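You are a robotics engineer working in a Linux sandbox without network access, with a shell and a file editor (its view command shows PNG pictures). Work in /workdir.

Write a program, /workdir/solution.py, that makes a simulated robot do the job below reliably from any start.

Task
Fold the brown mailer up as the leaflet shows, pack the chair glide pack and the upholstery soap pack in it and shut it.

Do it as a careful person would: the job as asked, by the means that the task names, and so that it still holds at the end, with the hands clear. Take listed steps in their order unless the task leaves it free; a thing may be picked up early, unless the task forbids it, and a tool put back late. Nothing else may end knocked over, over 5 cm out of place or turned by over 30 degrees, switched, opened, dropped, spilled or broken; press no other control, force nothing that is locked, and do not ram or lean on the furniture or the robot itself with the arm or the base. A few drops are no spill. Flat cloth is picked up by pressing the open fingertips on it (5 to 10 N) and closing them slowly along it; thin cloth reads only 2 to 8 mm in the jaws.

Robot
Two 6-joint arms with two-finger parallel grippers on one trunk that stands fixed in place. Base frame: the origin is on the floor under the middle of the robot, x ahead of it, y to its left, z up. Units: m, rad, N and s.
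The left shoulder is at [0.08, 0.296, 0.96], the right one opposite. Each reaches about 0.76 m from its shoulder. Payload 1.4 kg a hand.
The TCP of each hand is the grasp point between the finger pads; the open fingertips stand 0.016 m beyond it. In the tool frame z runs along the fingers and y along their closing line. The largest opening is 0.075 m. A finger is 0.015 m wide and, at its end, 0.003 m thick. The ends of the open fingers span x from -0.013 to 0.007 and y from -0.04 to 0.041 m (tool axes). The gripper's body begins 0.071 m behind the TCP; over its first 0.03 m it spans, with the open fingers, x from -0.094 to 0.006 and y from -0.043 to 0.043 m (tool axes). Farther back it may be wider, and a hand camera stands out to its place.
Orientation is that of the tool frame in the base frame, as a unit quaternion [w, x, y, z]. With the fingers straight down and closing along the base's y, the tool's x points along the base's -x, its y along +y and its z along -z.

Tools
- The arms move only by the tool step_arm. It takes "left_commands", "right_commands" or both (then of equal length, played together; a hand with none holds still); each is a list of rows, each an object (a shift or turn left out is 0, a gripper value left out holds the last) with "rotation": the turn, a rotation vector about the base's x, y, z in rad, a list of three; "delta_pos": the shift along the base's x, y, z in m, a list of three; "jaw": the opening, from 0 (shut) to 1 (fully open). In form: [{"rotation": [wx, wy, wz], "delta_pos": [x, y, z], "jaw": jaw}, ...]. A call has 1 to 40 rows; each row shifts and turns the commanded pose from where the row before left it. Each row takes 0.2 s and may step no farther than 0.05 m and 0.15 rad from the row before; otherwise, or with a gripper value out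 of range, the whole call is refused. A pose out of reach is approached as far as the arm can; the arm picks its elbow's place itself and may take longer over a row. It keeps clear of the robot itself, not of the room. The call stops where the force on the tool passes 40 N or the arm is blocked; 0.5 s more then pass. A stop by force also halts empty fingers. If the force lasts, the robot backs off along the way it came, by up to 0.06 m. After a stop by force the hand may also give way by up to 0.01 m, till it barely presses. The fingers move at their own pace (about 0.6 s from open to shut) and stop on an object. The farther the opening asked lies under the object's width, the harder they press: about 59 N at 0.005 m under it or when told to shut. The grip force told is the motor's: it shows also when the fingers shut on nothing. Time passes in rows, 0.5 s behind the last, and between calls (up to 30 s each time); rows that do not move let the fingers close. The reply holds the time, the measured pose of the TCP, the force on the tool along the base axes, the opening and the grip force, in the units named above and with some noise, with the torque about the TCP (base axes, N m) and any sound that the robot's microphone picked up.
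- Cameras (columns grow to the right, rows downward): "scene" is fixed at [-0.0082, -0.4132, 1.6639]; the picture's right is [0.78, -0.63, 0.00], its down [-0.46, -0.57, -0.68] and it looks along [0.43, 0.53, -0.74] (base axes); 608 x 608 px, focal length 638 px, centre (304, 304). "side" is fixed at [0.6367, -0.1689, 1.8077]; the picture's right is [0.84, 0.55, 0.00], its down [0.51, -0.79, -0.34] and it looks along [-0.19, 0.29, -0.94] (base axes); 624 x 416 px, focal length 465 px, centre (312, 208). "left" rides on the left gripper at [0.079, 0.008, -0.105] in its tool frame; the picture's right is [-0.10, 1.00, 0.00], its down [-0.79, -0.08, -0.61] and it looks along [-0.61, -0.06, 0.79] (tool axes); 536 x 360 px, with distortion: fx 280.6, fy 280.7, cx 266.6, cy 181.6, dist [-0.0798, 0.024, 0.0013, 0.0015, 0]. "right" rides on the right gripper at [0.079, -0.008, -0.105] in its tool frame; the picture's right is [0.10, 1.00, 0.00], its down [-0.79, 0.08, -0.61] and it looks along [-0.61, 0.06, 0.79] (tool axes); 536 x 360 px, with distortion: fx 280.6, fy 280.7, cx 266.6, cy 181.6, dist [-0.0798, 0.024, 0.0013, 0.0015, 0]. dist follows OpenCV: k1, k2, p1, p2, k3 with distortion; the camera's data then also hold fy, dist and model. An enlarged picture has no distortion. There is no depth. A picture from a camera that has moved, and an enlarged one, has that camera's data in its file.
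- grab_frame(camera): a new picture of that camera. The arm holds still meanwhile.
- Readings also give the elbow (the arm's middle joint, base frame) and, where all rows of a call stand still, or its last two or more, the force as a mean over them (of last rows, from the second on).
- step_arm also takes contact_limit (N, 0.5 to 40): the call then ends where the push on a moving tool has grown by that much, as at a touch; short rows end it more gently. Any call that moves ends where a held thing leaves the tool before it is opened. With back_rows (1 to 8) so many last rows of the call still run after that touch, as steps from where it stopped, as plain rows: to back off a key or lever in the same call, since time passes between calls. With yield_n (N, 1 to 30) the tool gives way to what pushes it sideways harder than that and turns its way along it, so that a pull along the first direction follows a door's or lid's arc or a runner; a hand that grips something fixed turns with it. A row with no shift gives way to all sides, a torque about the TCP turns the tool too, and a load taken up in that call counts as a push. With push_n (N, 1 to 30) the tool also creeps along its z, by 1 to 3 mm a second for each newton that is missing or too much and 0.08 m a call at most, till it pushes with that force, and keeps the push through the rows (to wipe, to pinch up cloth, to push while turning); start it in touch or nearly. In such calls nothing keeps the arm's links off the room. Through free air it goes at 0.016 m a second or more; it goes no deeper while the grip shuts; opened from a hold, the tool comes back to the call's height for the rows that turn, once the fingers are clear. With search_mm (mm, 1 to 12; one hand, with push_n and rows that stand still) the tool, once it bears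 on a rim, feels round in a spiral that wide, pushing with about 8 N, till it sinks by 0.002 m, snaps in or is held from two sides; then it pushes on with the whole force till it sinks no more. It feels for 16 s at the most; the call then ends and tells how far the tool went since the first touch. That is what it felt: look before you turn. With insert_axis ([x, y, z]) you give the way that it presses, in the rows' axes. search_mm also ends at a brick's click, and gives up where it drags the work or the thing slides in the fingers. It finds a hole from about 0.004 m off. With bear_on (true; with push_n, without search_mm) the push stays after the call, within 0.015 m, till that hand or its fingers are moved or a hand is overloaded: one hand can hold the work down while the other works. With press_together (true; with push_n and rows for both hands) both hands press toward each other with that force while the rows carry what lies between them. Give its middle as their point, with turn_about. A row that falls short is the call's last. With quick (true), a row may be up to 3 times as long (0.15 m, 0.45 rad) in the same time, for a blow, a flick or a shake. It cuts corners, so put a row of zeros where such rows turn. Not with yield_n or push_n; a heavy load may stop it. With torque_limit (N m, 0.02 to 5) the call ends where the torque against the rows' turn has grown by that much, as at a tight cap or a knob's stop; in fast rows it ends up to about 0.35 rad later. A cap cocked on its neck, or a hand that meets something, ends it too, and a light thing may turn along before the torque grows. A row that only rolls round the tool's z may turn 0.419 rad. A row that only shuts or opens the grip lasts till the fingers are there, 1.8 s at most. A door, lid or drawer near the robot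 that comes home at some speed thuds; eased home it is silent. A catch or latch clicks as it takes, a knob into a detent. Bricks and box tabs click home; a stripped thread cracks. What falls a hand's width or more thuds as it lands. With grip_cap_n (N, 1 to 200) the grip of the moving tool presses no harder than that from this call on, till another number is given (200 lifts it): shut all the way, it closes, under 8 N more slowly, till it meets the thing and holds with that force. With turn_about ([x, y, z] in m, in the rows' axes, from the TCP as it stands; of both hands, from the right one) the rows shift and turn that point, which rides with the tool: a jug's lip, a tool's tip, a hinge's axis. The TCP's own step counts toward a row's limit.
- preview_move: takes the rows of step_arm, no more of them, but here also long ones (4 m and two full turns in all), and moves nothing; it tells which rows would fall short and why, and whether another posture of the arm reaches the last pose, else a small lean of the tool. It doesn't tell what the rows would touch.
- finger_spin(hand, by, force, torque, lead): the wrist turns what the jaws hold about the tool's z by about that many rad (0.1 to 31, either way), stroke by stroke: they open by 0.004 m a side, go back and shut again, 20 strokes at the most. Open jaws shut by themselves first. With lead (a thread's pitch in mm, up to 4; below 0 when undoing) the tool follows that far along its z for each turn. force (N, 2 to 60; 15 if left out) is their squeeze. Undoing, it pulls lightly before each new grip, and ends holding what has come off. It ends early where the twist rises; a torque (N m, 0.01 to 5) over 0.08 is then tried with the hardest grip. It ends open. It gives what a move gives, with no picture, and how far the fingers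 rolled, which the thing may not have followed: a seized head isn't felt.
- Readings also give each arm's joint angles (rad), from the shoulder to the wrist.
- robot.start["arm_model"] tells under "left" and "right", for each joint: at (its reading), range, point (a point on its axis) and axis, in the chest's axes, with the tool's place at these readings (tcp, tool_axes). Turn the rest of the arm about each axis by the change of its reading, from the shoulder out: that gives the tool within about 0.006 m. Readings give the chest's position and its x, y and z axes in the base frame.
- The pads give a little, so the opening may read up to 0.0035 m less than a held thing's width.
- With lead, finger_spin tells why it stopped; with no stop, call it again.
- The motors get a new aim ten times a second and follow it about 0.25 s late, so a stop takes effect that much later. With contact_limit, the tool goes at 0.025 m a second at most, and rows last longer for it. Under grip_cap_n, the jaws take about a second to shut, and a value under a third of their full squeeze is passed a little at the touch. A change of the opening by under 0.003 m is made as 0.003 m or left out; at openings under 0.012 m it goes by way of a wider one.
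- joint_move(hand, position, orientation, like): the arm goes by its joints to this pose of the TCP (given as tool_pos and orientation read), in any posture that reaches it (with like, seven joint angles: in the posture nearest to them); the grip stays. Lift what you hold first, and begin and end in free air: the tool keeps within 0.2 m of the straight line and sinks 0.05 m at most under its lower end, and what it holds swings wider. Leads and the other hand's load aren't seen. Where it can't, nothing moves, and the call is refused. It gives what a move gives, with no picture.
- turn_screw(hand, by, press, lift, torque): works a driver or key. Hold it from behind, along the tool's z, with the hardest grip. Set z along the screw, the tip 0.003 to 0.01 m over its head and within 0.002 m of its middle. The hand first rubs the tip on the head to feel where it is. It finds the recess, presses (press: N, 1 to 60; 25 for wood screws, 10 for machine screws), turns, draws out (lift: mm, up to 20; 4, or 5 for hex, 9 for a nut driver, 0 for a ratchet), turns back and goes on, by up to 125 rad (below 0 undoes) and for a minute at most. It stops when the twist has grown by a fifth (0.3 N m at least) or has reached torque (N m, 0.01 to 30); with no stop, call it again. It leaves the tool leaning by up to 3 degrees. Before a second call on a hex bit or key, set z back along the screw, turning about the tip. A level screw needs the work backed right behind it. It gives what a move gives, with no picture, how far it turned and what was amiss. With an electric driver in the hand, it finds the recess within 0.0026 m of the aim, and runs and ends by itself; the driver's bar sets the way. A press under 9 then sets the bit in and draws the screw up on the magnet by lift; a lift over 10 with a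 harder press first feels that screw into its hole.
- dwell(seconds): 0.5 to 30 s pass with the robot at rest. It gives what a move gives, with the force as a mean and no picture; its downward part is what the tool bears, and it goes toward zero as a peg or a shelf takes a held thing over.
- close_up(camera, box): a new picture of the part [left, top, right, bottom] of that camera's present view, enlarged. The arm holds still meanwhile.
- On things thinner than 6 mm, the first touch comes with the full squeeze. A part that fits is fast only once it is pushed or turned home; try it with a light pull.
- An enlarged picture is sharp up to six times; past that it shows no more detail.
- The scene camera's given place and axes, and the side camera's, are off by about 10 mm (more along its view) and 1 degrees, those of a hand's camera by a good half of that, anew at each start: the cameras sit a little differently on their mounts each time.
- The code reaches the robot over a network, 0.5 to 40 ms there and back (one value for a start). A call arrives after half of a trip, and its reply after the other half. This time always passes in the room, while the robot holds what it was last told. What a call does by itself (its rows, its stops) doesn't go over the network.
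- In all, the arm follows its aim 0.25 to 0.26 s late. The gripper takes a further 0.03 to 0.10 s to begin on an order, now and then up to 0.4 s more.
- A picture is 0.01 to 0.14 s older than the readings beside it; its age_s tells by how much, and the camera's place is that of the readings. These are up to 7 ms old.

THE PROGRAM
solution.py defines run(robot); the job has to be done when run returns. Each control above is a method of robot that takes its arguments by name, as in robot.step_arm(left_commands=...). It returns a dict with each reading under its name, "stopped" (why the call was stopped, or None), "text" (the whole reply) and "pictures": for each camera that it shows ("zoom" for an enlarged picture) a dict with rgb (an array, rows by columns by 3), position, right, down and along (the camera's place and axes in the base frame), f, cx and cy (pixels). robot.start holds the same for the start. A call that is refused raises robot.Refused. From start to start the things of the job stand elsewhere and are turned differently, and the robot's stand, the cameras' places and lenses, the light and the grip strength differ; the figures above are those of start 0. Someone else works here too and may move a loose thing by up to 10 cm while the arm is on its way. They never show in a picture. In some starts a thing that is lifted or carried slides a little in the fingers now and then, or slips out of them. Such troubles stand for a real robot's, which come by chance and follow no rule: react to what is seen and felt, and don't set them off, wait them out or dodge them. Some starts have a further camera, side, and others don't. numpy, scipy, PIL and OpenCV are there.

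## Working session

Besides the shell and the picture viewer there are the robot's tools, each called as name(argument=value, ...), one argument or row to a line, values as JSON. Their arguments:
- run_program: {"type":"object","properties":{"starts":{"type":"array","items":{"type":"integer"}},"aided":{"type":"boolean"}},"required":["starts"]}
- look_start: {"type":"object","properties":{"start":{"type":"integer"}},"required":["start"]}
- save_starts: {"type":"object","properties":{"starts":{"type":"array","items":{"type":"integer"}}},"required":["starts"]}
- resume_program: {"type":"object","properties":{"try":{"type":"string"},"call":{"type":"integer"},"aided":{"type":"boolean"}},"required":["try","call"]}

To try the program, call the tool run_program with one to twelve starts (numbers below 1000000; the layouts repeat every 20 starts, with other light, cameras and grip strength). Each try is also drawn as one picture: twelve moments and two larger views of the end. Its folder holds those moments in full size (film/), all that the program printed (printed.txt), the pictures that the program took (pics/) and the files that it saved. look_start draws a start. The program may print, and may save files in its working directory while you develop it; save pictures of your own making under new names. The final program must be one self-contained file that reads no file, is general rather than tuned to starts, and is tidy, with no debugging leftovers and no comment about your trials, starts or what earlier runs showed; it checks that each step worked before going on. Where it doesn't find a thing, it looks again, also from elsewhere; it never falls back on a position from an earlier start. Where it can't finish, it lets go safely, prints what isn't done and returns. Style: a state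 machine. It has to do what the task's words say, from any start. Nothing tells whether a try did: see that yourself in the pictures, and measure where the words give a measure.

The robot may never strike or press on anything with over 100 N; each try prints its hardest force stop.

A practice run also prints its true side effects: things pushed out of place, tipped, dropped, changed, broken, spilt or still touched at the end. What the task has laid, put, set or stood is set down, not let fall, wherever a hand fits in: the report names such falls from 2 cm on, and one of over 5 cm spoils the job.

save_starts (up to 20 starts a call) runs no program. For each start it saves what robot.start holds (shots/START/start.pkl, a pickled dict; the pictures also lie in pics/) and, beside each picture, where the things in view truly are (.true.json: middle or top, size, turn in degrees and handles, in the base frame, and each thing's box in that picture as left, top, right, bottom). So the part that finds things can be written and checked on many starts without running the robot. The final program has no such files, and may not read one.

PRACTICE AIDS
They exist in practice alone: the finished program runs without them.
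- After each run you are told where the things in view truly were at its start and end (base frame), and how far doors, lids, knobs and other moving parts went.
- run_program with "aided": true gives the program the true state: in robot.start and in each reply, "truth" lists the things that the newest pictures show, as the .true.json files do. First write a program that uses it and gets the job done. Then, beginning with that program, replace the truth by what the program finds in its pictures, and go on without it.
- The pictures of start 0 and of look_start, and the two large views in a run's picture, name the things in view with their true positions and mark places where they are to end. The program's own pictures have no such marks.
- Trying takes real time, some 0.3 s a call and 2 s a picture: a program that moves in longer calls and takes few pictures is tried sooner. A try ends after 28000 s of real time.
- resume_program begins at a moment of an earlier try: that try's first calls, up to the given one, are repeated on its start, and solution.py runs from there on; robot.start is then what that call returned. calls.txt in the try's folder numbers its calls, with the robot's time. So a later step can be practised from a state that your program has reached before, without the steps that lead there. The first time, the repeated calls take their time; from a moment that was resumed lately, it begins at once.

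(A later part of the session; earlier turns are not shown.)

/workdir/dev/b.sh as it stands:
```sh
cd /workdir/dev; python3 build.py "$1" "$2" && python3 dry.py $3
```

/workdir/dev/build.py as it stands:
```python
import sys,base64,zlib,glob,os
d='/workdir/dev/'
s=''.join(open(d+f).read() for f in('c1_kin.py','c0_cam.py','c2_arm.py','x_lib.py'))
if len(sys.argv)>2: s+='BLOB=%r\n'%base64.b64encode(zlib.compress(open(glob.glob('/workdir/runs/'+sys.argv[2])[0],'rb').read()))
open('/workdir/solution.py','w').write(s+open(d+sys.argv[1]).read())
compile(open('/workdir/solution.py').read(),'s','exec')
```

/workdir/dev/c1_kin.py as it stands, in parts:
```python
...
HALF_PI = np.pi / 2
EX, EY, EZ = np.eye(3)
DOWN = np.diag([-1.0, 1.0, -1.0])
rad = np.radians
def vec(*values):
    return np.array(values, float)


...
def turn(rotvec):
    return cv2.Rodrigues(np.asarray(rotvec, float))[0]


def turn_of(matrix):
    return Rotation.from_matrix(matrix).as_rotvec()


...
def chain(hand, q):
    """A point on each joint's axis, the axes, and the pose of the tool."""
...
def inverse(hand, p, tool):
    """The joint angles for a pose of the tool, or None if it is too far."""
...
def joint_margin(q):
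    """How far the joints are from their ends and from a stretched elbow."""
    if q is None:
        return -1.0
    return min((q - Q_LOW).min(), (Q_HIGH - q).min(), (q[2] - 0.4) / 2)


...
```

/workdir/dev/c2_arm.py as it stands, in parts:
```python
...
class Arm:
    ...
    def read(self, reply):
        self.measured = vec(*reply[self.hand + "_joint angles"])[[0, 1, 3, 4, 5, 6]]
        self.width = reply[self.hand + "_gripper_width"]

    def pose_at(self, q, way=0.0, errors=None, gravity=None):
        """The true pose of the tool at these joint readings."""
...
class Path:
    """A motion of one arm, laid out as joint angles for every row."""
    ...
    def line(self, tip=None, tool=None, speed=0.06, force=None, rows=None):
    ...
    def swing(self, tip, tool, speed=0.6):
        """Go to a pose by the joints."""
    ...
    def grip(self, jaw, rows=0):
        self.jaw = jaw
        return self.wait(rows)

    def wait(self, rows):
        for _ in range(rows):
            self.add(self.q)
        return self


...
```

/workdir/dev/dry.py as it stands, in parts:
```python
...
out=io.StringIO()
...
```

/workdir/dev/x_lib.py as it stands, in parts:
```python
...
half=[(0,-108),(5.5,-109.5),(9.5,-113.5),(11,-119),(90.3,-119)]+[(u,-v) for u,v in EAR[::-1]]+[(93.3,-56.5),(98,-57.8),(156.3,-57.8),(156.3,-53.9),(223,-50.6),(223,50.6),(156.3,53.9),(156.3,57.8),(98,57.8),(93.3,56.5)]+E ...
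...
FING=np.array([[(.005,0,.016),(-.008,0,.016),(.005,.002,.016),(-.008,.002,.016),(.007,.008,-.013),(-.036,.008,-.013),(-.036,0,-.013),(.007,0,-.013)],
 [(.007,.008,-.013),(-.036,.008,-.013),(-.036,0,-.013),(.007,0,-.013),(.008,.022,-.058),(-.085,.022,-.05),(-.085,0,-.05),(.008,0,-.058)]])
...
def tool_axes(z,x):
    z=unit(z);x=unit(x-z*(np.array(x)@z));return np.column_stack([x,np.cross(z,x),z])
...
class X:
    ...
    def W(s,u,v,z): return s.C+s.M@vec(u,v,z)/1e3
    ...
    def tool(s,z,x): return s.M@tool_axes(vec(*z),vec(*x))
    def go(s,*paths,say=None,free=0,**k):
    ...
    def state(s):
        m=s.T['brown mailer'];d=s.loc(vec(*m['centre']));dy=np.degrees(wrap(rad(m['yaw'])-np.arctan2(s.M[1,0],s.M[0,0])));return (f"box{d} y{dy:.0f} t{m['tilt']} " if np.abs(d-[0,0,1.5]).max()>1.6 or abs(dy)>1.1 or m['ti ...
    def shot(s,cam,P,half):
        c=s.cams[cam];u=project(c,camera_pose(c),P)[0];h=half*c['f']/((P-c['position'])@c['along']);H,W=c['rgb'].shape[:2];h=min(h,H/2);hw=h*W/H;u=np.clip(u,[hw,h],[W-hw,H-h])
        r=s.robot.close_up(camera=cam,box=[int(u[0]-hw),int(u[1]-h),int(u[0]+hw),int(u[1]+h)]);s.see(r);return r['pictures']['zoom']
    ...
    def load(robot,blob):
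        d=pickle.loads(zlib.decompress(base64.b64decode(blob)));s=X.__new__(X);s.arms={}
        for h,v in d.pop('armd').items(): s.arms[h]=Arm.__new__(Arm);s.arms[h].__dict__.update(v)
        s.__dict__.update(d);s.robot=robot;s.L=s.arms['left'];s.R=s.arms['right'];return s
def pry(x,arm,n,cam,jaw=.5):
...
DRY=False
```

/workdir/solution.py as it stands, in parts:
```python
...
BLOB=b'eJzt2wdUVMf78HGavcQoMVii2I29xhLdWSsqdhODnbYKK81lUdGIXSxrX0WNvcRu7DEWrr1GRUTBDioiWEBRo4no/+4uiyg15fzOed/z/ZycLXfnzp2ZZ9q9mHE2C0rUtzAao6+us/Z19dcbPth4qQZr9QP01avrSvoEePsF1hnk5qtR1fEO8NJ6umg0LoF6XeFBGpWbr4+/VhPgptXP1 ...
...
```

```bash
cd /workdir/dev; cat x_lib.py e4.py e1.py dry.py
```

```text
# ---- experiment helpers
import pickle,base64,zlib,time
np.set_printoptions(precision=4,suppress=True,linewidth=200)
EAR=[(90.3,59.5),(137.7,59.5),(141.9,63.5),(141.9,101.2),(116.9,115.2),(90.3,117)]
WING=[(82.5+53.2*t,122+46.6*t*t) for t in np.linspace(0,1,7)]+[(135.7,204),(82.5,222.8)]
TUCK=[(57.2+20*np.cos(a),266+20*np.sin(a)) for a in np.linspace(0,HALF_PI,5)]
half=[(0,-108),(5.5,-109.5),(9.5,-113.5),(11,-119),(90.3,-119)]+[(u,-v) for u,v in EAR[::-1]]+[(93.3,-56.5),(98,-57.8),(156.3,-57.8),(156.3,-53.9),(223,-50.6),(223,50.6),(156.3,53.9),(156.3,57.8),(98,57.8),(93.3,56.5)]+EAR+[(90.3,119.4),(82.5,119.4)]+WING+[(82.5,229.5),(77.2,229.5)]+TUCK
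OUT=np.array(half+[(-u,v) for u,v in half[::-1][:-1]])/1e3
SLOTS=[np.array([(u-2.2,v-11.7),(u-2.2,v+11.7),(u+2.2,v+11.7),(u+2.2,v-11.7)])/1e3 for u in(-86.3,86.3) for v in(-29.7,29.7)]
def samples(polys,step=0.004):
    P=[];N=[];I=[];k=0
    for poly in polys:
        for a,b in zip(poly,np.roll(poly,-1,0)):
            L=np.linalg.norm(b-a);k+=1
            if L<0.004: continue
            n=max(1,int((L-0.003)/step));t=(np.arange(n)+.5)/n
            d=(b-a)/L
            for s in t: P.append(a+d*(0.0015+s*(L-0.003)));N.append([d[1],-d[0]]);I.append(k)
    P=np.array(P);N=np.array(N);return np.c_[P,0*P[:,0]],np.c_[N,0*N[:,0]],np.array(I)
def brown(rgb):
    f=rgb.astype('f4');g=cv2.GaussianBlur(f,(0,0),1.5)+4
    lr=np.log(g[...,0]/g[...,2]);lg=np.log(g[...,1]/g[...,2])
    n=np.percentile(lr,25);k=np.abs(lr-n)<0.08;n=np.median(lr[k]);m=np.median(lg[k])
    a=lr-n;b=lg-m
    mask=(a>0.25)&(b>0.35*a)&(b<0.85*a)&(a<0.9)
    return f[...,0]*0.7+f[...,1]*0.3-0.0*f[...,2],mask
def fit(c,Rc,t,P,N,valid,sched=(30,30,20,20,12,8,5,3,3,2,2),dbg=None):
    F,mask=brown(c['rgb']);mk=cv2.GaussianBlur(mask.astype('f4'),(0,0),1.0);Fs=cv2.GaussianBlur(F,(0,0),0.6)
    for L in sched:
        u=project(c,(Rc,t),P);T=np.cross(N,[0,0,1]);tt=project(c,(Rc,t),P+T*1e-4)-u;n0=project(c,(Rc,t),P+N*1e-4)-u
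        n=np.c_[tt[:,1],-tt[:,0]];n/=np.linalg.norm(n,axis=1)[:,None]+1e-12;n*=np.sign((n*n0).sum(1))[:,None]
        s=np.arange(-L-1,L+1.01,0.5);X=u[:,None]+s[None,:,None]*n[:,None]
        sm=lambda im,o=1:map_coordinates(im,[X[...,1]-.5,X[...,0]-.5],order=o,mode='constant')
        V=sm(valid.astype('f4'))>0.99
        I=sm(mk if L>3 else Fs);g=(I[:,:-2]-I[:,2:])*V[:,:-2]*V[:,2:]
        if L>3: g=g*np.exp(-(s[1:-1]/L)**2*.5)
        j=np.clip(g.argmax(1),1,g.shape[1]-2);i=np.arange(len(j));a,b,d=g[i,j-1],g[i,j],g[i,j+1]
        r=s[1:-1][j]+0.5*np.clip(0.5*(a-d)/(a-2*b+d-1e-9),-1,1)
        good=(b>(0.15 if L>3 else 6))&(b>=a)&(b>=d)&(a!=0)&(d!=0)
        J=np.zeros((len(P),6))
        for k in range(6):
            e=np.zeros(6);e[k]=1e-5;J[:,k]=((project(c,(turn(e[3:])@Rc,t+e[:3]),P)-u)*n).sum(1)/1e-5
        x=np.zeros(6);sig=max(0.4,L/5)
        for _ in range(6):
            w=good/(1+((r-J@x)/sig)**2)/sig**2;A=J.T@(J*w[:,None]);x=np.linalg.solve(A+np.diag([1/.003**2]*3+[1/.02**2]*3)*(1 if L>3 else 0.01),J.T@(w*r))
        Rc=turn(x[3:])@Rc;t=t+x[:3];r=r-J@x
    if dbg is not None:
        im=cv2.resize(c['rgb'][...,::-1],None,fx=2,fy=2,interpolation=cv2.INTER_CUBIC)
        for p,k in zip(project(c,(Rc,t),P),good): cv2.circle(im,(int(np.clip(p[0]*2,-9,9999)),int(np.clip(p[1]*2,-9,9999))),1,(0,255,0) if k else (0,0,255),-1)
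        dbg.append(im)
    return Rc,t,A,r,good,n,w
FING=np.array([[(.005,0,.016),(-.008,0,.016),(.005,.002,.016),(-.008,.002,.016),(.007,.008,-.013),(-.036,.008,-.013),(-.036,0,-.013),(.007,0,-.013)],
 [(.007,.008,-.013),(-.036,.008,-.013),(-.036,0,-.013),(.007,0,-.013),(.008,.022,-.058),(-.085,.022,-.05),(-.085,0,-.05),(.008,0,-.058)]])
def hand_mask(arm,pic,grow=13):
    m=np.zeros(pic['rgb'].shape[:2],'u1');e=arm.errors;pose=(turn(e[33:36])@arm.mount[0],arm.mount[1]+e[30:33])
    for s in(1,-1):
        for F in FING: cv2.fillConvexPoly(m,cv2.convexHull(project(pic,pose,(F+[0,arm.width/2,0])*[1,s,1]).astype('i4')),1)
    B=np.array([(x,y,z) for x in(.008,-.09) for y in(-.062,.062) for z in(-.056,-.075)])
    cv2.fillConvexPoly(m,cv2.convexHull(project(pic,pose,B).astype('i4')),1)
    return cv2.dilate(m,np.ones((grow,grow)))==0
def tool_axes(z,x):
    z=unit(z);x=unit(x-z*(np.array(x)@z));return np.column_stack([x,np.cross(z,x),z])
SHORT={'front wall':'F','back wall':'B','lid':'L','tuck flap':'T','left front ear':'lfe','right front ear':'rfe','left back ear':'lbe','right back ear':'rbe','left outer wall':'lo','right outer wall':'ro','left wall top':'lt','right wall top':'rt','left inner wall':'li','right inner wall':'ri','left lid wing':'lw','right lid wing':'rw'}
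class X:
    def __init__(s,robot):
        s.robot=robot;s.arms={h:Arm(h,robot.start) for h in SIDE};s.L=s.arms['left'];s.R=s.arms['right'];s.obs={h:[] for h in SIDE};s.T={};s.see(robot.start);s.cams={c:p for c,p in robot.start['pictures'].items() if c not in SIDE};s.calls=0
        s.pose()
    def see(s,r):
        s.fresh=[t['name'] for t in r.get('truth',[])]
        for t in r.get('truth',[]): s.T[t['name']]=t
    def pose(s):
        m=s.T['brown mailer'];s.C=vec(*m['centre'][:2],0.74);s.M=rot_z(rad(m['yaw']))
    def W(s,u,v,z): return s.C+s.M@vec(u,v,z)/1e3
    def loc(s,p): return (s.M.T@(p-s.C)*1e3).round(1)
    def tool(s,z,x): return s.M@tool_axes(vec(*z),vec(*x))
    def go(s,*paths,say=None,free=0,**k):
        q0=[p.arm.q for p in paths]
        r=play(s.robot,s.arms.values(),*paths,**k);s.see(r);s.r=r
        if free:
            for p,q in zip(paths,q0): p.arm.learn_lag(q)
        for k in r:
            if 'reach' in k or 'sound' in k or 'heard' in k or 'clear' in k: print('   !',k,r[k])
        if say is not None: print(say,*[f"{p.arm.hand[0]} {s.loc(p.arm.tip()[0])} d{(s.M.T@(p.arm.tip()[0]-p.tip)*1e3).round(1)}"+(f" F{r[p.arm.hand+'_wrist_force']}" if np.abs(r[p.arm.hand+'_wrist_force']).max()>12 else '') for p in paths],s.state())
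        return r
    def state(s):
        m=s.T['brown mailer'];d=s.loc(vec(*m['centre']));dy=np.degrees(wrap(rad(m['yaw'])-np.arctan2(s.M[1,0],s.M[0,0])));return (f"box{d} y{dy:.0f} t{m['tilt']} " if np.abs(d-[0,0,1.5]).max()>1.6 or abs(dy)>1.1 or m['tilt'] else '')+' '.join(f"{v}={s.T['brown mailer '+k]['now']:.1f}" for k,v in SHORT.items() if 'brown mailer '+k in s.fresh and abs(s.T['brown mailer '+k]['now'])>=.3)
    def shot(s,cam,P,half):
        c=s.cams[cam];u=project(c,camera_pose(c),P)[0];h=half*c['f']/((P-c['position'])@c['along']);H,W=c['rgb'].shape[:2];h=min(h,H/2);hw=h*W/H;u=np.clip(u,[hw,h],[W-hw,H-h])
        r=s.robot.close_up(camera=cam,box=[int(u[0]-hw),int(u[1]-h),int(u[0]+hw),int(u[1]+h)]);s.see(r);return r['pictures']['zoom']
    def calibrate(s,h,n=8):
        a=s.arms[h];rng=np.random.default_rng(1);P0,N0,_=samples([OUT]+SLOTS);P=s.W(0,0,3)+P0@s.M.T;N=N0@s.M.T;cand=[]
        while len(cand)<150:
            tilt=rng.uniform(0,0.8);az=rng.uniform(-np.pi,np.pi);R=turn([tilt*np.cos(az),tilt*np.sin(az),0])@rot_z(rng.uniform(-2.2,2.2)+(0 if h=='left' else 1))@DOWN
            cam=R@[0.079,0,-0.105];d=R@[-0.3,0,0.95]
            if d[2]>-0.6: continue
            z=rng.uniform(0.81,0.9);aim=s.W(rng.uniform(-80,80),rng.uniform(-30,100),0);p=aim+d*(z+cam[2]-aim[2])/d[2]-cam;q=inverse(h,p,R);w=p-R@WRIST_TO_TCP
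            if joint_margin(q)<0.12 or p[1]>0.33 or (p+cam)[0]<0.22 or (p+cam)[2]<0.84 or p[0]>s.C[0]+0.15 or w[1]>0.36 or w[0]<0.23 or w[0]>s.C[0]+0.18: continue
            cand.append((q,p,R))
        Q=np.array([c[0] for c in cand]);pick=[int(np.abs(Q-a.q).sum(1).argmin())]
        while len(pick)<n: pick.append(int(np.min([np.linalg.norm((Q-Q[i])*[1,1,1,1,1,.6],axis=1) for i in pick],0).argmax()))
        while pick:
            i=min(pick,key=lambda i:np.abs(Q[i]-a.q).max());pick.remove(i);q,p,R=cand[i];q0=a.q
            s.go(Path(a).grip(0).swing(p+R@TIP,R).wait(4),free=1)
            pic=s.robot.grab_frame(camera=h)['pictures'][h];R0,t0=a.camera_at(a.measured,a.way)
            Rc,t,A,r,good,_,_=fit(pic,R0,t0,P,N,hand_mask(a,pic))
            if good.sum()>100 and np.median(np.abs(r[good]))<0.3: s.obs[h].append((a.measured,a.way,Rc,t,gravity_torques(h,a.measured)));s.solve(a)
            else: print('bad view',good.sum())
        print(h,'cal rms',s.solve(a))
    def solve(s,a):
        def f(e):
            o=[]
            for q,w,Rc,t,g in s.obs[a.hand]:
                R,p=a.camera_at(q,w,e,g);d=turn_of(Rc@R.T);o+=[(t-p+np.cross(d,R[:,2]*0.15))/0.0005,d/0.002]
            return np.concatenate(o+[(e-ERROR_MEAN)/ERROR_SPREAD])
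        for _ in range(2):
            e=a.errors;r=f(e);J=np.array([(f(e+d*1e-6)-r)/1e-6 for d in np.eye(36)]).T;a.errors=e-np.linalg.lstsq(J,r,rcond=None)[0]
        return f(a.errors)[:-36].std().round(2)
    def save(s,name):
        d={k:v for k,v in s.__dict__.items() if k not in('robot','r','L','R','arms')};d['armd']={h:a.__dict__ for h,a in s.arms.items()}
        d['cams']={c:dict(p,rgb=np.zeros(p['rgb'].shape[:2],bool)) for c,p in s.cams.items()}
        pickle.dump(d,open(name+'.state','wb'));s.robot.dwell(seconds=0.5);print('saved',name)
    @staticmethod
    def load(robot,blob):
        d=pickle.loads(zlib.decompress(base64.b64decode(blob)));s=X.__new__(X);s.arms={}
        for h,v in d.pop('armd').items(): s.arms[h]=Arm.__new__(Arm);s.arms[h].__dict__.update(v)
        s.__dict__.update(d);s.robot=robot;s.L=s.arms['left'];s.R=s.arms['right'];return s
def pry(x,arm,n,cam,jaw=.5):
    "n: push direction (mailer frame), cam: side of the camera"
    n=vec(*n);cam=vec(*cam);side=np.cross(n,EZ)
    def pose(P,al,be=0,ga=0):
        T=tool_axes(-EZ,cam);s=-np.sign(T[:,1]@n)
        T=turn(np.cross(n,cam)*rad(ga))@T
        T=turn(np.cross(EZ,cam)*rad(be))@T
        T=turn(side*rad(al))@T
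        T=x.M@T
        return x.W(*P)-T@(vec(-.002,s*jaw*.0375,.016)-TIP)+EZ*.002*np.sin(rad(al)),T
    return pose
DRY=False
def run(robot):
    x=X.load(robot,BLOB);L,R=x.L,x.R;ang=lambda n:x.T['brown mailer '+n]['now']
    tl=x.tool((.3,.15,-1),(0,-1,0))
    x.go(Path(L).line(x.W(-40,45,3),tl).line(force=[0,0,-15],rows=3).wait(2),say='hold')
    P=pry(x,R,(-1,0,0),(0,-1,0));F=lambda f,d=0:x.M@[-f,0,-d]
    x.go(Path(R).grip(.5).swing(*P((228,0,50),3)).wait(2),free=1)
    al=20
    x.go(Path(R).line(*P((228,0,8),3)).line(*P((227,0,0),3),speed=.015).line(*P((224,0,0),3),force=F(3,1.5),rows=6).wait(2).line(*P((223,0,22),3),force=F(3),rows=5).wait(1),say='up')
    x.go(Path(R).line(*P((223,0,13),3),force=F(2),rows=5).line(*P((230,0,13),3),force=F(0),rows=5).wait(1),say='off')
    x.go(Path(R).line(*P((229,0,6),al)).line(*P((227,0,0),al),speed=.015).line(*P((221,0,0),al),force=F(1,0),rows=5).wait(2))
    x.go(Path(R).line(*P((221,0,8),al),force=F(1),rows=3).line(*P((215,0,20),40),force=F(0),rows=6).wait(2))
    x.go(Path(R).line(*P((190,0,50),40)).wait(2))
    x.go(Path(R).line(*P((160,0,60),40)).wait(2))
    x.go(Path(R).line(*P((130,0,60),40)).wait(2))
    x.go(Path(R).line(*P((180,0,30),40)).line(*P((235,0,30),40)).wait(2),say='free')
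    T=x.tool((-.77,0,-.64),(0,-1,0))
    arc=lambda t,r=45:x.W(93.3+r*np.cos(rad(t))+4*np.sin(rad(t)),0,1.5+r*np.sin(rad(t))-4*np.cos(rad(t)))
    x.go(Path(R).grip(0).line(x.W(235,0,12),T).line(x.W(180,0,12)).wait(2))
    for th,hold in((100,0),(100,0),(100,0),(100,5),(100,30),(100,120),(130,0),(130,30),(160,0),(160,30)):
        p=Path(R)
        for t in np.arange(30,th+1,10): p.line(arc(t))
        x.go(p.wait(2));a=ang('right outer wall');d=np.linalg.norm(R.tip()[0]-p.tip)*1e3
        for k in range(0,hold,30): x.see(robot.dwell(seconds=min(30,hold)))
        b=ang('right outer wall');d2=np.linalg.norm(R.tip()[0]-p.tip)*1e3;p=Path(R)
        for t in np.arange(th-10,29,-10): p.line(arc(t))
        x.go(p.line(x.W(180,0,12)).wait(2));print(th,hold,a,b,'d %.1f %.1f'%(d,d2),x.state())
    for k in range(3): x.see(robot.dwell(seconds=30));print(x.state())
    x.shot('side',x.W(100,0,0),0.2)
def run(robot):
    x=X(robot);L,R=x.L,x.R
    x.calibrate('left')
    x.go(Path(L).swing(vec(0.3,0.3,0.92),DOWN).wait(3),free=1)
    x.go(Path(R).swing(vec(0.35,-0.1,0.92),rot_z(0.6)@DOWN).wait(3),free=1)
    x.calibrate('right',7)
    x.go(Path(R).swing(vec(0.35,-0.15,0.92),rot_z(0.6)@DOWN).wait(3),free=1)
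    t=x.tool((0,0,-1),(0,-1,0))
    x.go(Path(L).swing(x.W(0,0,60),t).wait(3),say='above',free=1)
    x.shot('side',x.W(0,60,0),0.27)
    x.save('cal')
import sys,io,contextlib,traceback,os,pickle,numpy as np
os.chdir('/tmp');g={};exec(compile(open('/workdir/solution.py').read(),'solution.py','exec'),g)
class Mock:
    class Refused(Exception): pass
    def __init__(s): s.x=None;s.start=pickle.load(open('/workdir/shots/9/start.pkl','rb'));s.t=0
    def reply(s):
        r={'stopped':None,'text':'','truth':[],'time_s':s.t,'pictures':{k:dict(s.start['pictures']['left']) for k in('zoom','left','right')}}
        for h,a in s.x.arms.items():
            q=a.q;r[h+'_joint angles']=[q[0],q[1],0,*q[2:]];r[h+'_gripper_width']=a.jaw*.075;r[h+'_wrist_force']=[0,0,0];r[h+'_ft_torque']=[0,0,0]
        return r
    def __getattr__(s,n):
        def f(**k):
            s.t+=.5+.2*len(k.get('left_commands',k.get('right_commands',[])))+k.get('seconds',0);return s.reply()
        return f
m=Mock();load=g['X'].load
def ld(robot,blob): m.x=load(robot,blob);return m.x
g['X'].load=staticmethod(ld);g['DRY']=True
out=io.StringIO()
try:
    with contextlib.redirect_stdout(out): g['run'](m)
    print('dry ok',round(m.t),'s')
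except Exception:
    print(out.getvalue()[-300:]);print(''.join(traceback.format_exc().splitlines(True)[-9:]))
if len(sys.argv)>1: print(out.getvalue())
```

View /workdir/shots/9/pics/000_side.png

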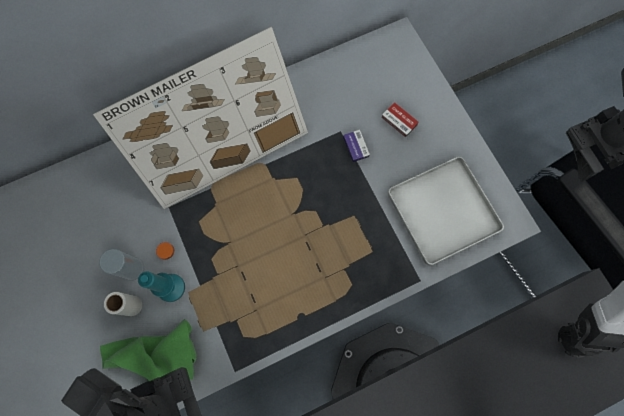

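```bash
cd /workdir; ls shots/9/pics v runs/024_start9; python3 -c "
import json,glob
d=json.load(open(glob.glob('shots/9/pics/*scene.true.json')[0]))
for t in d['things']:
    print({k:v for k,v in t.items() if k!='box'})
" | cut -c1-330
```

```text
runs/024_start9:
calls.txt
film
film.png
pics
printed.txt
solution.py

shots/9/pics:
000_left.json
000_left.png
000_left.true.json
000_right.json
000_right.png
000_right.true.json
000_scene.json
000_scene.png
000_scene.true.json
000_side.json
000_side.png
000_side.true.json

v:
a.png
b.png
rect.png
{'name': 'brown mailer', 'centre': [0.471, 0.198, 0.742], 'size': [0.186, 0.113, 0.003], 'yaw': -90.0, 'tilt': 0, 'foot_top_z': [0.74, 0.743]}
{'name': 'chair glide pack', 'centre': [0.703, -0.254, 0.749], 'size': [0.085, 0.05, 0.019], 'yaw': -159.0, 'tilt': 0, 'foot_top_z': [0.74, 0.759]}
{'name': 'brown mailer inside', 'top': [0.475, 0.198, 0.743], 'size': [0.142, 0.086], 'yaw': -90.0}
{'name': 'upholstery soap pack', 'centre': [0.686, -0.116, 0.749], 'size': [0.075, 0.045, 0.018], 'yaw': -6.0, 'tilt': 0, 'foot_top_z': [0.74, 0.758]}
{'name': 'green cloth', 'centre': [0.403, 0.527, 0.763], 'corners': [[0.464, 0.447, 0.756], [0.495, 0.652, 0.745], [0.441, 0.654, 0.765], [0.333, 0.481, 0.747]], 'top_z': 0.801, 'own_corners': [[0.314, 0.554, 0.742], [0.399, 0.488, 0.741], [0.333, 0.481, 0.747], [0.495, 0.652, 0.745]], 'lies_open': 0.22}
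{'name': 'brown mailer left front ear', 'centre': [0.385, 0.313, 0.742], 'handles': [[0.389, 0.332, 0.742]], 'moves': 'turns', 'axis': [1.0, 0.0, 0.0], 'pivot': [0.382, 0.288, 0.742], 'now': -0.0, 'shut_open': [90.0, 0.0]}
{'name': 'brown mailer left inner wall', 'centre': [0.472, 0.392, 0.741], 'handles': [[0.472, 0.415, 0.741]], 'moves': 'turns', 'axis': [1.0, 0.0, 0.0], 'pivot': [0.471, 0.361, 0.742], 'now': 0.0, 'shut_open': [90.0, 0.0]}
{'name': 'white tray', 'centre': [0.435, -0.235, 0.752], 'size': [0.215, 0.215, 0.025], 'yaw': -90.0, 'tilt': 0, 'foot_top_z': [0.74, 0.765]}
{'name': 'brown mailer left wall top', 'centre': [0.471, 0.357, 0.742], 'moves': 'turns', 'axis': [1.0, 0.0, 0.0], 'pivot': [0.471, 0.354, 0.742], 'now': 0.0, 'shut_open': [90.0, 0.0]}
{'name': 'teal lint roller', 'centre': [0.55, 0.455, 0.832], 'size': [0.068, 0.068, 0.184], 'yaw': -90.0, 'tilt': 0, 'foot_top_z': [0.74, 0.923]}
{'name': 'brown mailer left outer wall', 'centre': [0.471, 0.323, 0.742], 'moves': 'turns', 'axis': [1.0, 0.0, 0.0], 'pivot': [0.471, 0.291, 0.742], 'now': -0.0, 'shut_open': [90.0, 0.0]}
{'name': 'sticky roll', 'centre': [0.55, 0.555, 0.79], 'size': [0.048, 0.048, 0.1], 'yaw': -90.0, 'tilt': 0, 'foot_top_z': [0.74, 0.84]}
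{'name': 'brown mailer front wall', 'centre': [0.383, 0.198, 0.742], 'moves': 'turns', 'axis': [0.0, 1.0, 0.0], 'pivot': [0.414, 0.198, 0.742], 'now': 0.0, 'shut_open': [90.0, 0.0]}
{'name': 'brown mailer left back ear', 'centre': [0.558, 0.312, 0.742], 'handles': [[0.554, 0.332, 0.742]], 'moves': 'turns', 'axis': [1.0, 0.0, 0.0], 'pivot': [0.56, 0.287, 0.742], 'now': 0.0, 'shut_open': [90.0, 0.0]}
{'name': 'clear cover', 'centre': [0.635, 0.525, 0.8], 'size': [0.055, 0.055, 0.12], 'yaw': -90.0, 'tilt': 0, 'foot_top_z': [0.74, 0.86]}
```

```bash
cd /workdir; ls runs/002_start15/pics runs/003_start9/pics | head -40; python3 -c "
import json,glob
d=json.load(open(glob.glob('shots/9/pics/*side.true.json')[0]))
for t in d['things']:
    if 'mailer' in t['name'] and 'left' not in t['name']: print({k:v for k,v in t.items() if k!='box'})
" | cut -c1-300
```

```text
runs/002_start15/pics:
000_left.json
000_left.png
000_right.json
000_right.png
000_scene.json
000_scene.png
000_side.json
000_side.png
001_zoom.json
001_zoom.png
002_zoom.json
002_zoom.png
003_zoom.json
003_zoom.png
004_zoom.json
004_zoom.png
005_zoom.json
005_zoom.png
006_zoom.json
006_zoom.png
007_zoom.json
007_zoom.png
008_left.json
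008_left.png

runs/003_start9/pics:
000_left.json
000_left.png
000_right.json
000_right.png
000_scene.json
000_scene.png
000_side.json
000_side.png
006_zoom.json
006_zoom.png
007_zoom.json
007_zoom.png
008_left.json
{'name': 'brown mailer', 'centre': [0.471, 0.198, 0.742], 'size': [0.186, 0.113, 0.003], 'yaw': -90.0, 'tilt': 0, 'foot_top_z': [0.74, 0.743]}
{'name': 'brown mailer inside', 'top': [0.475, 0.198, 0.743], 'size': [0.142, 0.086], 'yaw': -90.0}
{'name': 'brown mailer front wall', 'centre': [0.383, 0.198, 0.742], 'moves': 'turns', 'axis': [0.0, 1.0, 0.0], 'pivot': [0.414, 0.198, 0.742], 'now': 0.0, 'shut_open': [90.0, 0.0]}
```

```bash
cd /workdir; python3 dev/mont.py v/a.png 3 0.7 runs/002_start15/pics/00{1,2,3,4,5,6}_zoom.png; cat dev/mont.py
```

```text
import sys,cv2,numpy as np
def mont(files,out,cols,scale=1.0,label=True):
    ims=[]
    for f in files:
        im=cv2.imread(f) if isinstance(f,str) else f
        if im is None: continue
        im=cv2.resize(im,None,fx=scale,fy=scale,interpolation=cv2.INTER_AREA if scale<1 else cv2.INTER_CUBIC)
        if label and isinstance(f,str): cv2.putText(im,f[-28:],(3,14),0,0.45,(0,255,255),1)
        ims.append(im)
    h=max(i.shape[0] for i in ims);w=max(i.shape[1] for i in ims)
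    rows=(len(ims)+cols-1)//cols
    M=np.zeros((rows*h,cols*w,3),np.uint8)
    for k,i in enumerate(ims): M[k//cols*h:k//cols*h+i.shape[0],k%cols*w:k%cols*w+i.shape[1]]=i
    cv2.imwrite(out,M)
if __name__=='__main__':
    mont(sys.argv[4:],sys.argv[1],int(sys.argv[2]),float(sys.argv[3]))
```

View /workdir/v/a.png

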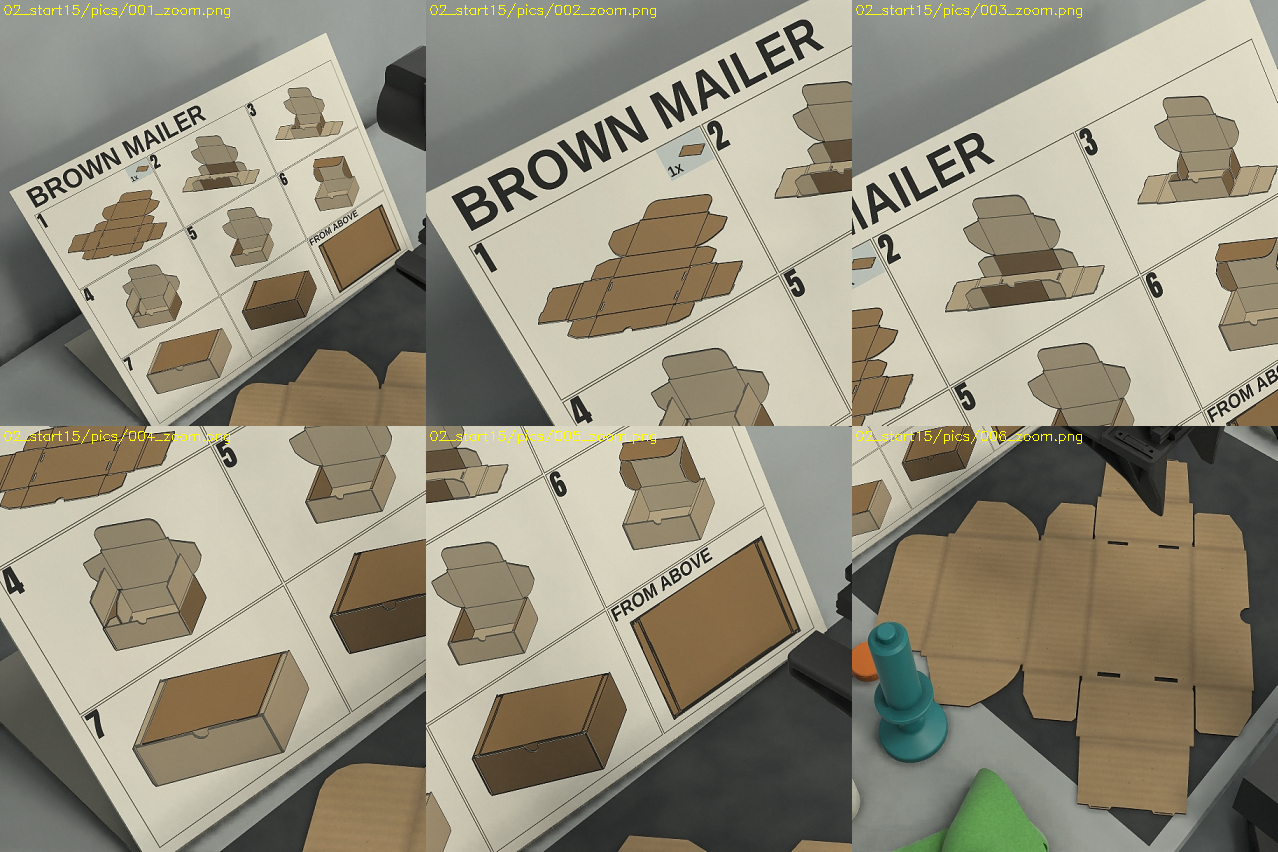

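```bash
cd /workdir/dev; cat > c3_box.py <<'EOF'
# ----------------------------------------------------------------- mailer
# The blank is laid out in millimetres: u to the right, v toward the lid.

THICK = 3.0
EAR = [(90.3, 59.5), (137.7, 59.5), (141.9, 63.5), (141.9, 101.2), (116.9, 115.2), (90.3, 117)]
WING = [(82.5 + 53.2 * t, 122 + 46.6 * t * t) for t in np.linspace(0, 1, 7)] + [(135.7, 204), (82.5, 222.8)]
TUCK = [(77.2, 229.5)] + [(57.2 + 20 * np.cos(a), 266 + 20 * np.sin(a)) for a in np.linspace(0, HALF_PI, 5)]
FRONT = [(0, -108), (5.5, -109.5), (9.5, -113.5), (11, -119), (90.3, -119), (90.3, -56.5)]


def mirrored(half):
    return half + [(-u, v) for u, v in half[::-1] if u]


def make_panels():
    """For each panel: its parent, a point on its crease, the way away from the crease, its outline."""
    panels = {
        "base": (None, (0, 0), (0, 1), mirrored([(93.3, -56.5), (93.3, 56.5)])),
        "front": ("base", (0, -56.5), (0, -1), mirrored(FRONT)),
        "back": ("base", (0, 56.5), (0, 1), mirrored([(90.3, 56.5), (90.3, 119.4)])),
        "lid": ("back", (0, 119.4), (0, 1), mirrored([(82.5, 119.4), (82.5, 229.5)])),
        "tuck": ("lid", (0, 229.5), (0, 1), mirrored(TUCK))}
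    for side, s in (("right", 1), ("left", -1)):
        for name, parent, crease, outline in (
                ("front ear", "front", 90.3, [(u, -v) for u, v in EAR[::-1]]),
                ("back ear", "back", 90.3, EAR),
                ("wing", "lid", 82.5, WING),
                ("outer", "base", 93.3, [(93.3, -57.8), (156.3, -57.8), (156.3, 57.8), (93.3, 57.8)]),
                ("top", side + " outer", 156.3, [(156.3, -53.9), (163.2, -53.6), (163.2, 53.6), (156.3, 53.9)]),
                ("inner", side + " top", 163.2, [(163.2, -53.6), (223, -50.6), (223, 50.6), (163.2, 53.6)])):
            panels[f"{side} {name}"] = parent, (s * crease, 0), (s, 0), [(s * u, v) for u, v in outline[::s]]
    return {name: (parent, vec(*point, THICK / 2), vec(*away, 0), np.array(outline))
            for name, (parent, point, away, outline) in panels.items()}


PANELS = make_panels()


def panel_frame(name, angles):
    """The turn and shift that take the flat blank's points to where this panel stands."""
    parent, point, away, _ = PANELS[name]
    if parent is None:
        return np.eye(3), np.zeros(3)
    axes, shift = panel_frame(parent, angles)
    fold = turn(np.cross(away, EZ) * rad(angles.get(name, 0.0)))
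    return axes @ fold, shift + axes @ (point - fold @ point)


def on_panel(name, angles, u, v, z=THICK / 2):
    axes, shift = panel_frame(name, angles)
    return axes @ vec(u, v, z) + shift


EOF
cat > x_geo.py <<'EOF'
# ---- clearance checks (dev only)
from scipy.spatial import ConvexHull,cKDTree
def _hull_pts(V,step):
    V=np.array(V,float);h=ConvexHull(V);P=[]
    for a,b,c in V[h.simplices]:
        n=int(max(np.linalg.norm(a-b),np.linalg.norm(a-c),np.linalg.norm(b-c))/step)+1
        P+=[a+(b-a)*i/n+(c-a)*j/n for i in range(n+1) for j in range(n+1-i)]
    P=np.array(P);_,k=np.unique((P/(step*.7)).round(),axis=0,return_index=True);return np.vstack([P[k],V])
def _box(x0,x1,y,z0,z1,step=.012): return _hull_pts([(a,b,c) for a in(x0,x1) for b in(-y,y) for c in(z0,z1)],step)
_G={}
def hand_pts(arm,q,jaw):
    if not _G:
        _G['f']=np.vstack([_hull_pts(F,.005) for F in FING])
        _G['b']=np.vstack([_box(-.094,.006,.043,-.071,-.1),_box(-.085,.0,.06,-.1,-.125),_box(-.078,-.01,.035,-.125,-.2),_box(.06,.1,.024,-.095,-.135),_box(0,.07,.015,-.12,-.14)])
    p,T=arm.pose_at(q);f=np.vstack([(_G['f']+[0,jaw*.0375,0])*[1,s,1] for s in(1,-1)])
    pts=chain(arm.hand,q)[0];links=np.vstack([np.linspace(pts[i],pts[i+1],10) for i in(1,2,3)])
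    return p+f@T.T,p+_G['b']@T.T,links,f[:,2]<0.016-.02
def panel_dist(x,P,ang,name):
    A,t=panel_frame(name,ang);Q=(((P-x.C)@x.M)*1e3-t)@A;poly=PANELS[name][3]
    a=poly;d=np.roll(poly,-1,0)-a;w=Q[:,None,:2]-a;s=np.clip((w*d).sum(2)/(d*d).sum(1),0,1);e=np.linalg.norm(w-s[...,None]*d,axis=2).min(1)
    cr=((a[:,1]>Q[:,None,1])!=((a+d)[:,1]>Q[:,None,1]))&(w[...,0]<d[:,0]*w[...,1]/(d[:,1]+1e-12));e[cr.sum(1)%2==1]=0
    return np.hypot(e,np.maximum(np.abs(Q[:,2]-1.5)-1.5,0)).min()
def clearance(x,st,ang=None):
    "st: {hand:(q,jaw)} -> dict of clearances in mm"
    H={h:hand_pts(x.arms[h],*st[h]) for h in st};o={}
    l,r=H['left'],H['right'];A=np.vstack(l[:2]);B=np.vstack(r[:2]);tb=cKDTree(B)
    o['hands']=1e3*min(tb.query(A)[0].min(),tb.query(l[2])[0].min()-.04,cKDTree(r[2]).query(A)[0].min()-.04,cKDTree(r[2]).query(l[2])[0].min()-.08)
    for h,(f,b,k,shaft) in H.items():
        o[h[0]+':table']=1e3*(b[:,2].min()-.74);P=np.vstack([f,b]);o[h[0]+':joint']=300*joint_margin(st[h][0])
        o[h[0]+':plate']=1e3*np.hypot(np.maximum(P[:,0]-.17,0),np.maximum(np.abs(P[:,2]-.87)-.02,0)).min()
        for n in PANELS if ang else():
            o[h[0]+'b:'+n]=panel_dist(x,b,ang,n);o[h[0]+'f:'+n]=panel_dist(x,f[shaft],ang,n)+8
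    return o
def check(x,paths,ang=None,lim=14):
    st={h:(a.q,a.jaw) for h,a in x.arms.items()};w={};n=max(len(p.rows) for p in paths)
    for k in list(range(0,n,3))+[n-1]:
        for p in paths:
            if p.rows: st[p.arm.hand]=p.rows[min(k,len(p.rows)-1)][:2]
        for key,v in clearance(x,st,ang).items(): w[key]=min(w.get(key,1e9),v)
    return ' '.join(f'{k}={v:.0f}' for k,v in w.items() if v<lim)
EOF
python3 - <<'EOF'
import re
s=open('/workdir/dev/x_lib.py').read()
s=re.sub(r"EAR=.*\nWING=.*\nTUCK=.*\n","",s,1).replace("(77.2,229.5)]+TUCK","]+TUCK")
s=s.replace("        q0=[p.arm.q for p in paths]\n","        q0=[p.arm.q for p in paths];ang=k.pop('ang',None)\n        if DRY:\n            w=check(s,paths,ang)\n            if w: WARN.append(f'{say}: {w}')\n")
s=s.replace("DRY=False","DRY=False;WARN=[]")
open('/workdir/dev/x_lib.py','w').write(s)
b=open('/workdir/dev/build.py').read().replace("'c2_arm.py','x_lib.py'","'c2_arm.py','c3_box.py','x_lib.py','x_geo.py'")
open('/workdir/dev/build.py','w').write(b)
d=open('/workdir/dev/dry.py').read()+"print(*g['WARN'],sep='\\n')\n"
open('/workdir/dev/dry.py','w').write(d)
EOF
cat > e7.py <<'EOF'
def run(robot):
    x=X.load(robot,BLOB);L,R=x.L,x.R;ang=lambda n:x.T['brown mailer '+n]['now']
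    P=pry(x,L,(0,1,0),(-1,0,0));u=-40
    x.go(Path(L).grip(.4).swing(*P((u,-128,40),45)).wait(2),free=1,say='L')
    tr=x.tool((-.6,.3,-.75),(0,-1,0))
    x.go(Path(R).swing(x.W(20,85,40),tr).wait(2),free=1)
    x.go(Path(R).line(x.W(20,85,3),tr).line(force=[0,0,-18],rows=3).wait(2),say='hold')
    P=pry(x,L,(0,1,0),(-1,0,0),.4)
    F=lambda f,d=0:x.M@[0,f,-d]
    for al,f,d in((45,4,3),(55,4,3),(3,4,3),(45,6,5),(3,6,6)):
        x.go(Path(L).line(*P((u,-125,8),al)).wait(2))
        x.go(Path(L).line(*P((u,-124,0),al),force=F(0,d),rows=4).line(*P((u,-119,0),al),force=F(f,d),rows=6).wait(3),say=f'{al},{f},{d} in')
        x.go(Path(L).line(force=F(f),rows=3).line(*P((u,-119,6),al),force=F(f,-.5),rows=5).wait(3),say='   up')
        x.go(Path(L).line(*P((u,-119,2),al),force=F(1),rows=5).line(*P((u,-126,4),al),force=F(0),rows=5).wait(1))
    print(x.state())
    x.shot('side',x.W(0,0,0),0.2)
EOF
./b.sh e7.py '019*/cal.state'
```

```text
L l [ -40.3 -114.6   54.2] d[-0.3  0.2 -0.5] 

  File "/workdir/dev/dry.py", line 20, in <module>
    with contextlib.redirect_stdout(out): g['run'](m)
                                          ~~~~~~~~^^^
  File "solution.py", line 570, in run
    x.go(Path(R).swing(x.W(20,85,40),tr).wait(2),free=1)
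         ~~~~~~~~~~~~~^^^^^^^^^^^^^^^^^^
  File "solution.py", line 292, in swing
    raise Unfinished(f"a place is out of the {self.arm.hand} hand's reach: {tip} {q}")
Unfinished: a place is out of the right hand's reach: [0.556 0.178 0.78 ] None

<stdin>:3: DeprecationWarning: 'count' is passed as positional argument
```

```bash
cd /workdir/dev; cat > e7.py <<'EOF'
def run(robot):
    x=X.load(robot,BLOB);L,R=x.L,x.R;ang=lambda n:x.T['brown mailer '+n]['now']
    tl=x.tool((.45,.2,-1),(0,-1,0));u=55
    x.go(Path(L).swing(x.W(30,85,40),tl).wait(2),free=1)
    x.go(Path(L).line(x.W(30,85,3),tl).line(force=[0,0,-18],rows=3).wait(2),say='hold')
    P=pry(x,R,(0,1,0),(1,0,0),.4)
    x.go(Path(R).grip(.4).swing(*P((u,-128,40),45)).wait(2),free=1,say='R')
    F=lambda f,d=0:x.M@[0,f,-d]
    for al,f,d in((45,4,3),(55,4,3),(45,6,5),(35,5,2)):
        x.go(Path(R).line(*P((u,-125,8),al)).wait(2))
        x.go(Path(R).line(*P((u,-124,0),al),force=F(0,d),rows=4).line(*P((u,-119,0),al),force=F(f,d),rows=6).wait(3),say=f'{al},{f},{d} in')
        x.go(Path(R).line(force=F(f),rows=3).line(*P((u,-119,6),al),force=F(f,-.5),rows=5).wait(3),say='   up')
        x.go(Path(R).line(*P((u,-119,2),al),force=F(1),rows=5).line(*P((u,-126,4),al),force=F(0),rows=5).wait(1))
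    print(x.state())
    x.shot('side',x.W(0,0,0),0.2)
EOF
./b.sh e7.py '019*/cal.state'; sed -i 's/(1,0,0),.4)/(-1,0,0),.4)/' e7.py;./b.sh e7.py '019*/cal.state'
```

```text
dry ok 48 s
None: r:plate=9
45,4,3 in: r:plate=9
None: r:plate=8
None: r:plate=0
55,4,3 in: r:plate=0
   up: r:plate=0
None: r:plate=0
None: r:plate=0
45,6,5 in: r:plate=9
None: r:plate=8
hold l [30.7 85.5  4.2] d[0.7 0.5 1.2] 

  File "/workdir/dev/dry.py", line 20, in <module>
    with contextlib.redirect_stdout(out): g['run'](m)
                                          ~~~~~~~~^^^
  File "solution.py", line 571, in run
    x.go(Path(R).grip(.4).swing(*P((u,-128,40),45)).wait(2),free=1,say='R')
         ~~~~~~~~~~~~~~~~~~~~~~^^^^^^^^^^^^^^^^^^^^
  File "solution.py", line 292, in swing
    raise Unfinished(f"a place is out of the {self.arm.hand} hand's reach: {tip} {q}")
Unfinished: a place is out of the right hand's reach: [0.3536 0.143  0.792 ] [1.2179 0.7892 1.6524 0.3103 2.3173 2.6564]
```

```bash
cd /workdir/dev; sed -i 's/(-1,0,0),.4)/(1,0,0),.4)/; s/(55,4,3),/(40,3,2),/' e7.py;./b.sh e7.py '019*/cal.state' | head -3
```

```text
dry ok 47 s
None: r:plate=9
45,4,3 in: r:plate=9
```

resume_program(
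  try="019_start9",
  call=36,
  aided=true,
)

```text
start 9: the program ran to its end; ended at 139 s after 20 calls; force stops 0; side effects: mailer back is still touched; picture: runs/025_start9/film.png
truly, at the start (base frame, m): brown mailer middle [0.471, 0.198, 0.742], turned -90.0 degrees; chair glide pack middle [0.703, -0.254, 0.749], turned -159.0 degrees; brown mailer inside top [0.475, 0.198, 0.743], turned -90.0 degrees; upholstery soap pack middle [0.686, -0.116, 0.749], turned -6.0 degrees; green cloth middle [0.403, 0.527, 0.763], its own corners [[0.314, 0.554, 0.742], [0.399, 0.488, 0.741], [0.333, 0.481, 0.747], [0.495, 0.652, 0.745]], 22% lying open; brown mailer left front ear middle [0.385, 0.313, 0.742], turned to -0.0 degrees (shut 90.0, open 0.0); brown mailer left inner wall middle [0.472, 0.392, 0.741], turned to 0.0 degrees (shut 90.0, open 0.0); white tray middle [0.435, -0.235, 0.752], turned -90.0 degrees; brown mailer left wall top middle [0.471, 0.357, 0.742], turned to 0.0 degrees (shut 90.0, open 0.0); teal lint roller middle [0.55, 0.455, 0.832], turned -90.0 degrees; brown mailer left outer wall middle [0.471, 0.323, 0.742], turned to -0.0 degrees (shut 90.0, open 0.0); sticky roll middle [0.55, 0.555, 0.79], turned -90.0 degrees; brown mailer front wall middle [0.383, 0.198, 0.742], turned to 0.0 degrees (shut 90.0, open 0.0); brown mailer left back ear middle [0.558, 0.312, 0.742], turned to 0.0 degrees (shut 90.0, open 0.0); clear cover middle [0.635, 0.525, 0.8], turned -90.0 degrees
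truly, at the end (base frame, m): brown mailer middle [0.471, 0.198, 0.742], turned -90.0 degrees; chair glide pack middle [0.703, -0.254, 0.749], turned -159.0 degrees; brown mailer inside top [0.475, 0.198, 0.743], turned -90.0 degrees; upholstery soap pack middle [0.686, -0.116, 0.749], turned -6.0 degrees; brown mailer back wall middle [0.559, 0.197, 0.741], turned to 0.0 degrees (shut 90.0, open 0.0); brown mailer right front ear middle [0.384, 0.083, 0.742], turned to -0.0 degrees (shut 90.0, open 0.0); brown mailer right back ear middle [0.557, 0.082, 0.741], turned to 0.0 degrees (shut 90.0, open 0.0); brown mailer right outer wall middle [0.47, 0.073, 0.742], turned to 0.0 degrees (shut 90.0, open 0.0); brown mailer lid middle [0.645, 0.197, 0.741], turned to 0.0 degrees (shut 90.0, open 0.0); brown mailer right wall top middle [0.47, 0.038, 0.742], turned to -0.0 degrees (shut 90.0, open 0.0); brown mailer front wall middle [0.383, 0.198, 0.742], turned to -0.1 degrees (shut 90.0, open 0.0); brown mailer right inner wall middle [0.47, 0.003, 0.742], turned to -0.0 degrees (shut 90.0, open 0.0); brown mailer right lid wing middle [0.645, 0.092, 0.742], turned to 0.1 degrees (shut 90.0, open 0.0); brown mailer left back ear middle [0.558, 0.312, 0.741], turned to 0.0 degrees (shut 90.0, open 0.0); brown mailer left lid wing middle [0.646, 0.302, 0.742], turned to 0.0 degrees (shut 90.0, open 0.0); brown mailer left outer wall middle [0.471, 0.323, 0.742], turned to 0.0 degrees (shut 90.0, open 0.0)
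truly, parts that move: brown mailer left front ear turns from 90 (shut) to 0 (open) degrees: -0 at the start, -0 to -0 on the way, -0 at the end; brown mailer left inner wall turns from 90 (shut) to 0 (open) degrees: 0 at the start, 0 to 0 on the way, 0 at the end; brown mailer left wall top turns from 90 (shut) to 0 (open) degrees: 0 at the start, 0 to 0 on the way, 0 at the end; brown mailer left outer wall turns from 90 (shut) to 0 (open) degrees: -0 at the start, -0 to -0 on the way, 0 at the end; brown mailer front wall turns from 90 (shut) to 0 (open) degrees: 0 at the start, -0.1 to 0 on the way, -0.1 at the end; brown mailer left back ear turns from 90 (shut) to 0 (open) degrees: 0 at the start, 0 to 0 on the way, 0 at the end; brown mailer back wall turns from 90 (shut) to 0 (open) degrees: 0 at the start, 0 to 0.1 on the way, 0 at the end; brown mailer right outer wall turns from 90 (shut) to 0 (open) degrees: 0 at the start, 0 to 0 on the way, 0 at the end
hold l [28.2 79.8 -0.9] d[-1.8 -5.2 -3.9] F[-3.6, -0.1, 19.2] 
   ! right hand out of reach, approached as far as the arm can row 9 (row 9: the arm would meet the other arm; short by 0.016 m and 0.052 rad)
R r [110.8 -94.9  69.6] d[55.8 22.5 17.5] 
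45,4,3 in r [119.2 -69.7  24.8] d[64.2 38.7 12.8] 
   up r [111.2 -62.4  47.7] d[56.2 46.  29.7] 
40,3,2 in r [116.  -71.8  27.5] d[61.  35.7 16.6] 
   up r [108.9 -65.   44. ] d[53.9 42.5 27.1] 
45,6,5 in r [124.3 -63.4  16.7] d[69.3 45.   4.7] 
   up r [116.  -52.6  49.7] d[61.  55.8 31.7] 
35,5,2 in r [115.3 -59.5  29.9] d[60.3 47.2 20.2] 
   ! right hand out of reach, approached as far as the arm can row 5 (row 5: the arm would meet the other arm; short by 0.009 m and 0.017 rad)
   up r [110.2 -53.2  39.1] d[55.2 53.5 23.4]
```

```bash
cd /workdir/dev; cat > e8.py <<'EOF'
def run(robot):
    x=X.load(robot,BLOB);L,R=x.L,x.R;rng=np.random.default_rng(0);out=[]
    x.go(Path(L).swing(vec(.36,.2,.86),DOWN).wait(2),Path(R).swing(vec(.36,-.2,.86),DOWN).wait(2))
    def rr(s):
        while 1:
            t=rng.uniform(0,1.0);az=rng.uniform(-2,2)+(-s*1.0)
            z=vec(np.sin(t)*np.cos(az),np.sin(t)*np.sin(az),-np.cos(t));a=rng.uniform(-np.pi,np.pi)
            yield tool_axes(z,vec(np.cos(a),np.sin(a),0))
    row=lambda d,w:dict(delta_pos=list(map(float,d)),rotation=list(map(float,w)))
    while len(out)<(3 if DRY else 500):
        Tl,Tr=next(rr(1)),next(rr(-1));pl=vec(rng.uniform(.33,.45),rng.uniform(.08,.2),.8)
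        a=rng.uniform(-1.2,1.2);d=vec(np.sin(a),-np.cos(a),rng.uniform(-.1,.3));p0=pl+.25*d;p1=pl+.016*d
        if min(joint_margin(inverse('left',pl,Tl)),joint_margin(inverse('right',p0,Tr)),joint_margin(inverse('right',p1,Tr)))<.08: continue
        if DRY: out.append(0);continue
        r=robot.preview_move(left_commands=[row(pl-L.told[0],turn_of(Tl@L.told[1].T))]+[row([0]*3,[0]*3)]*39,right_commands=[row(p0-R.told[0],turn_of(Tr@R.told[1].T))]+[row((p1-p0)/39,[0]*3)]*39)
        out.append((pl,Tl,p0,p1,Tr,r['text']))
    pickle.dump(out,open('prev.pkl','wb'))
    if not DRY: robot.close_up(camera='side',box=[560,10,620,50])
EOF
./b.sh e8.py '019*/cal.state'
```

```text
dry ok 3 s
```

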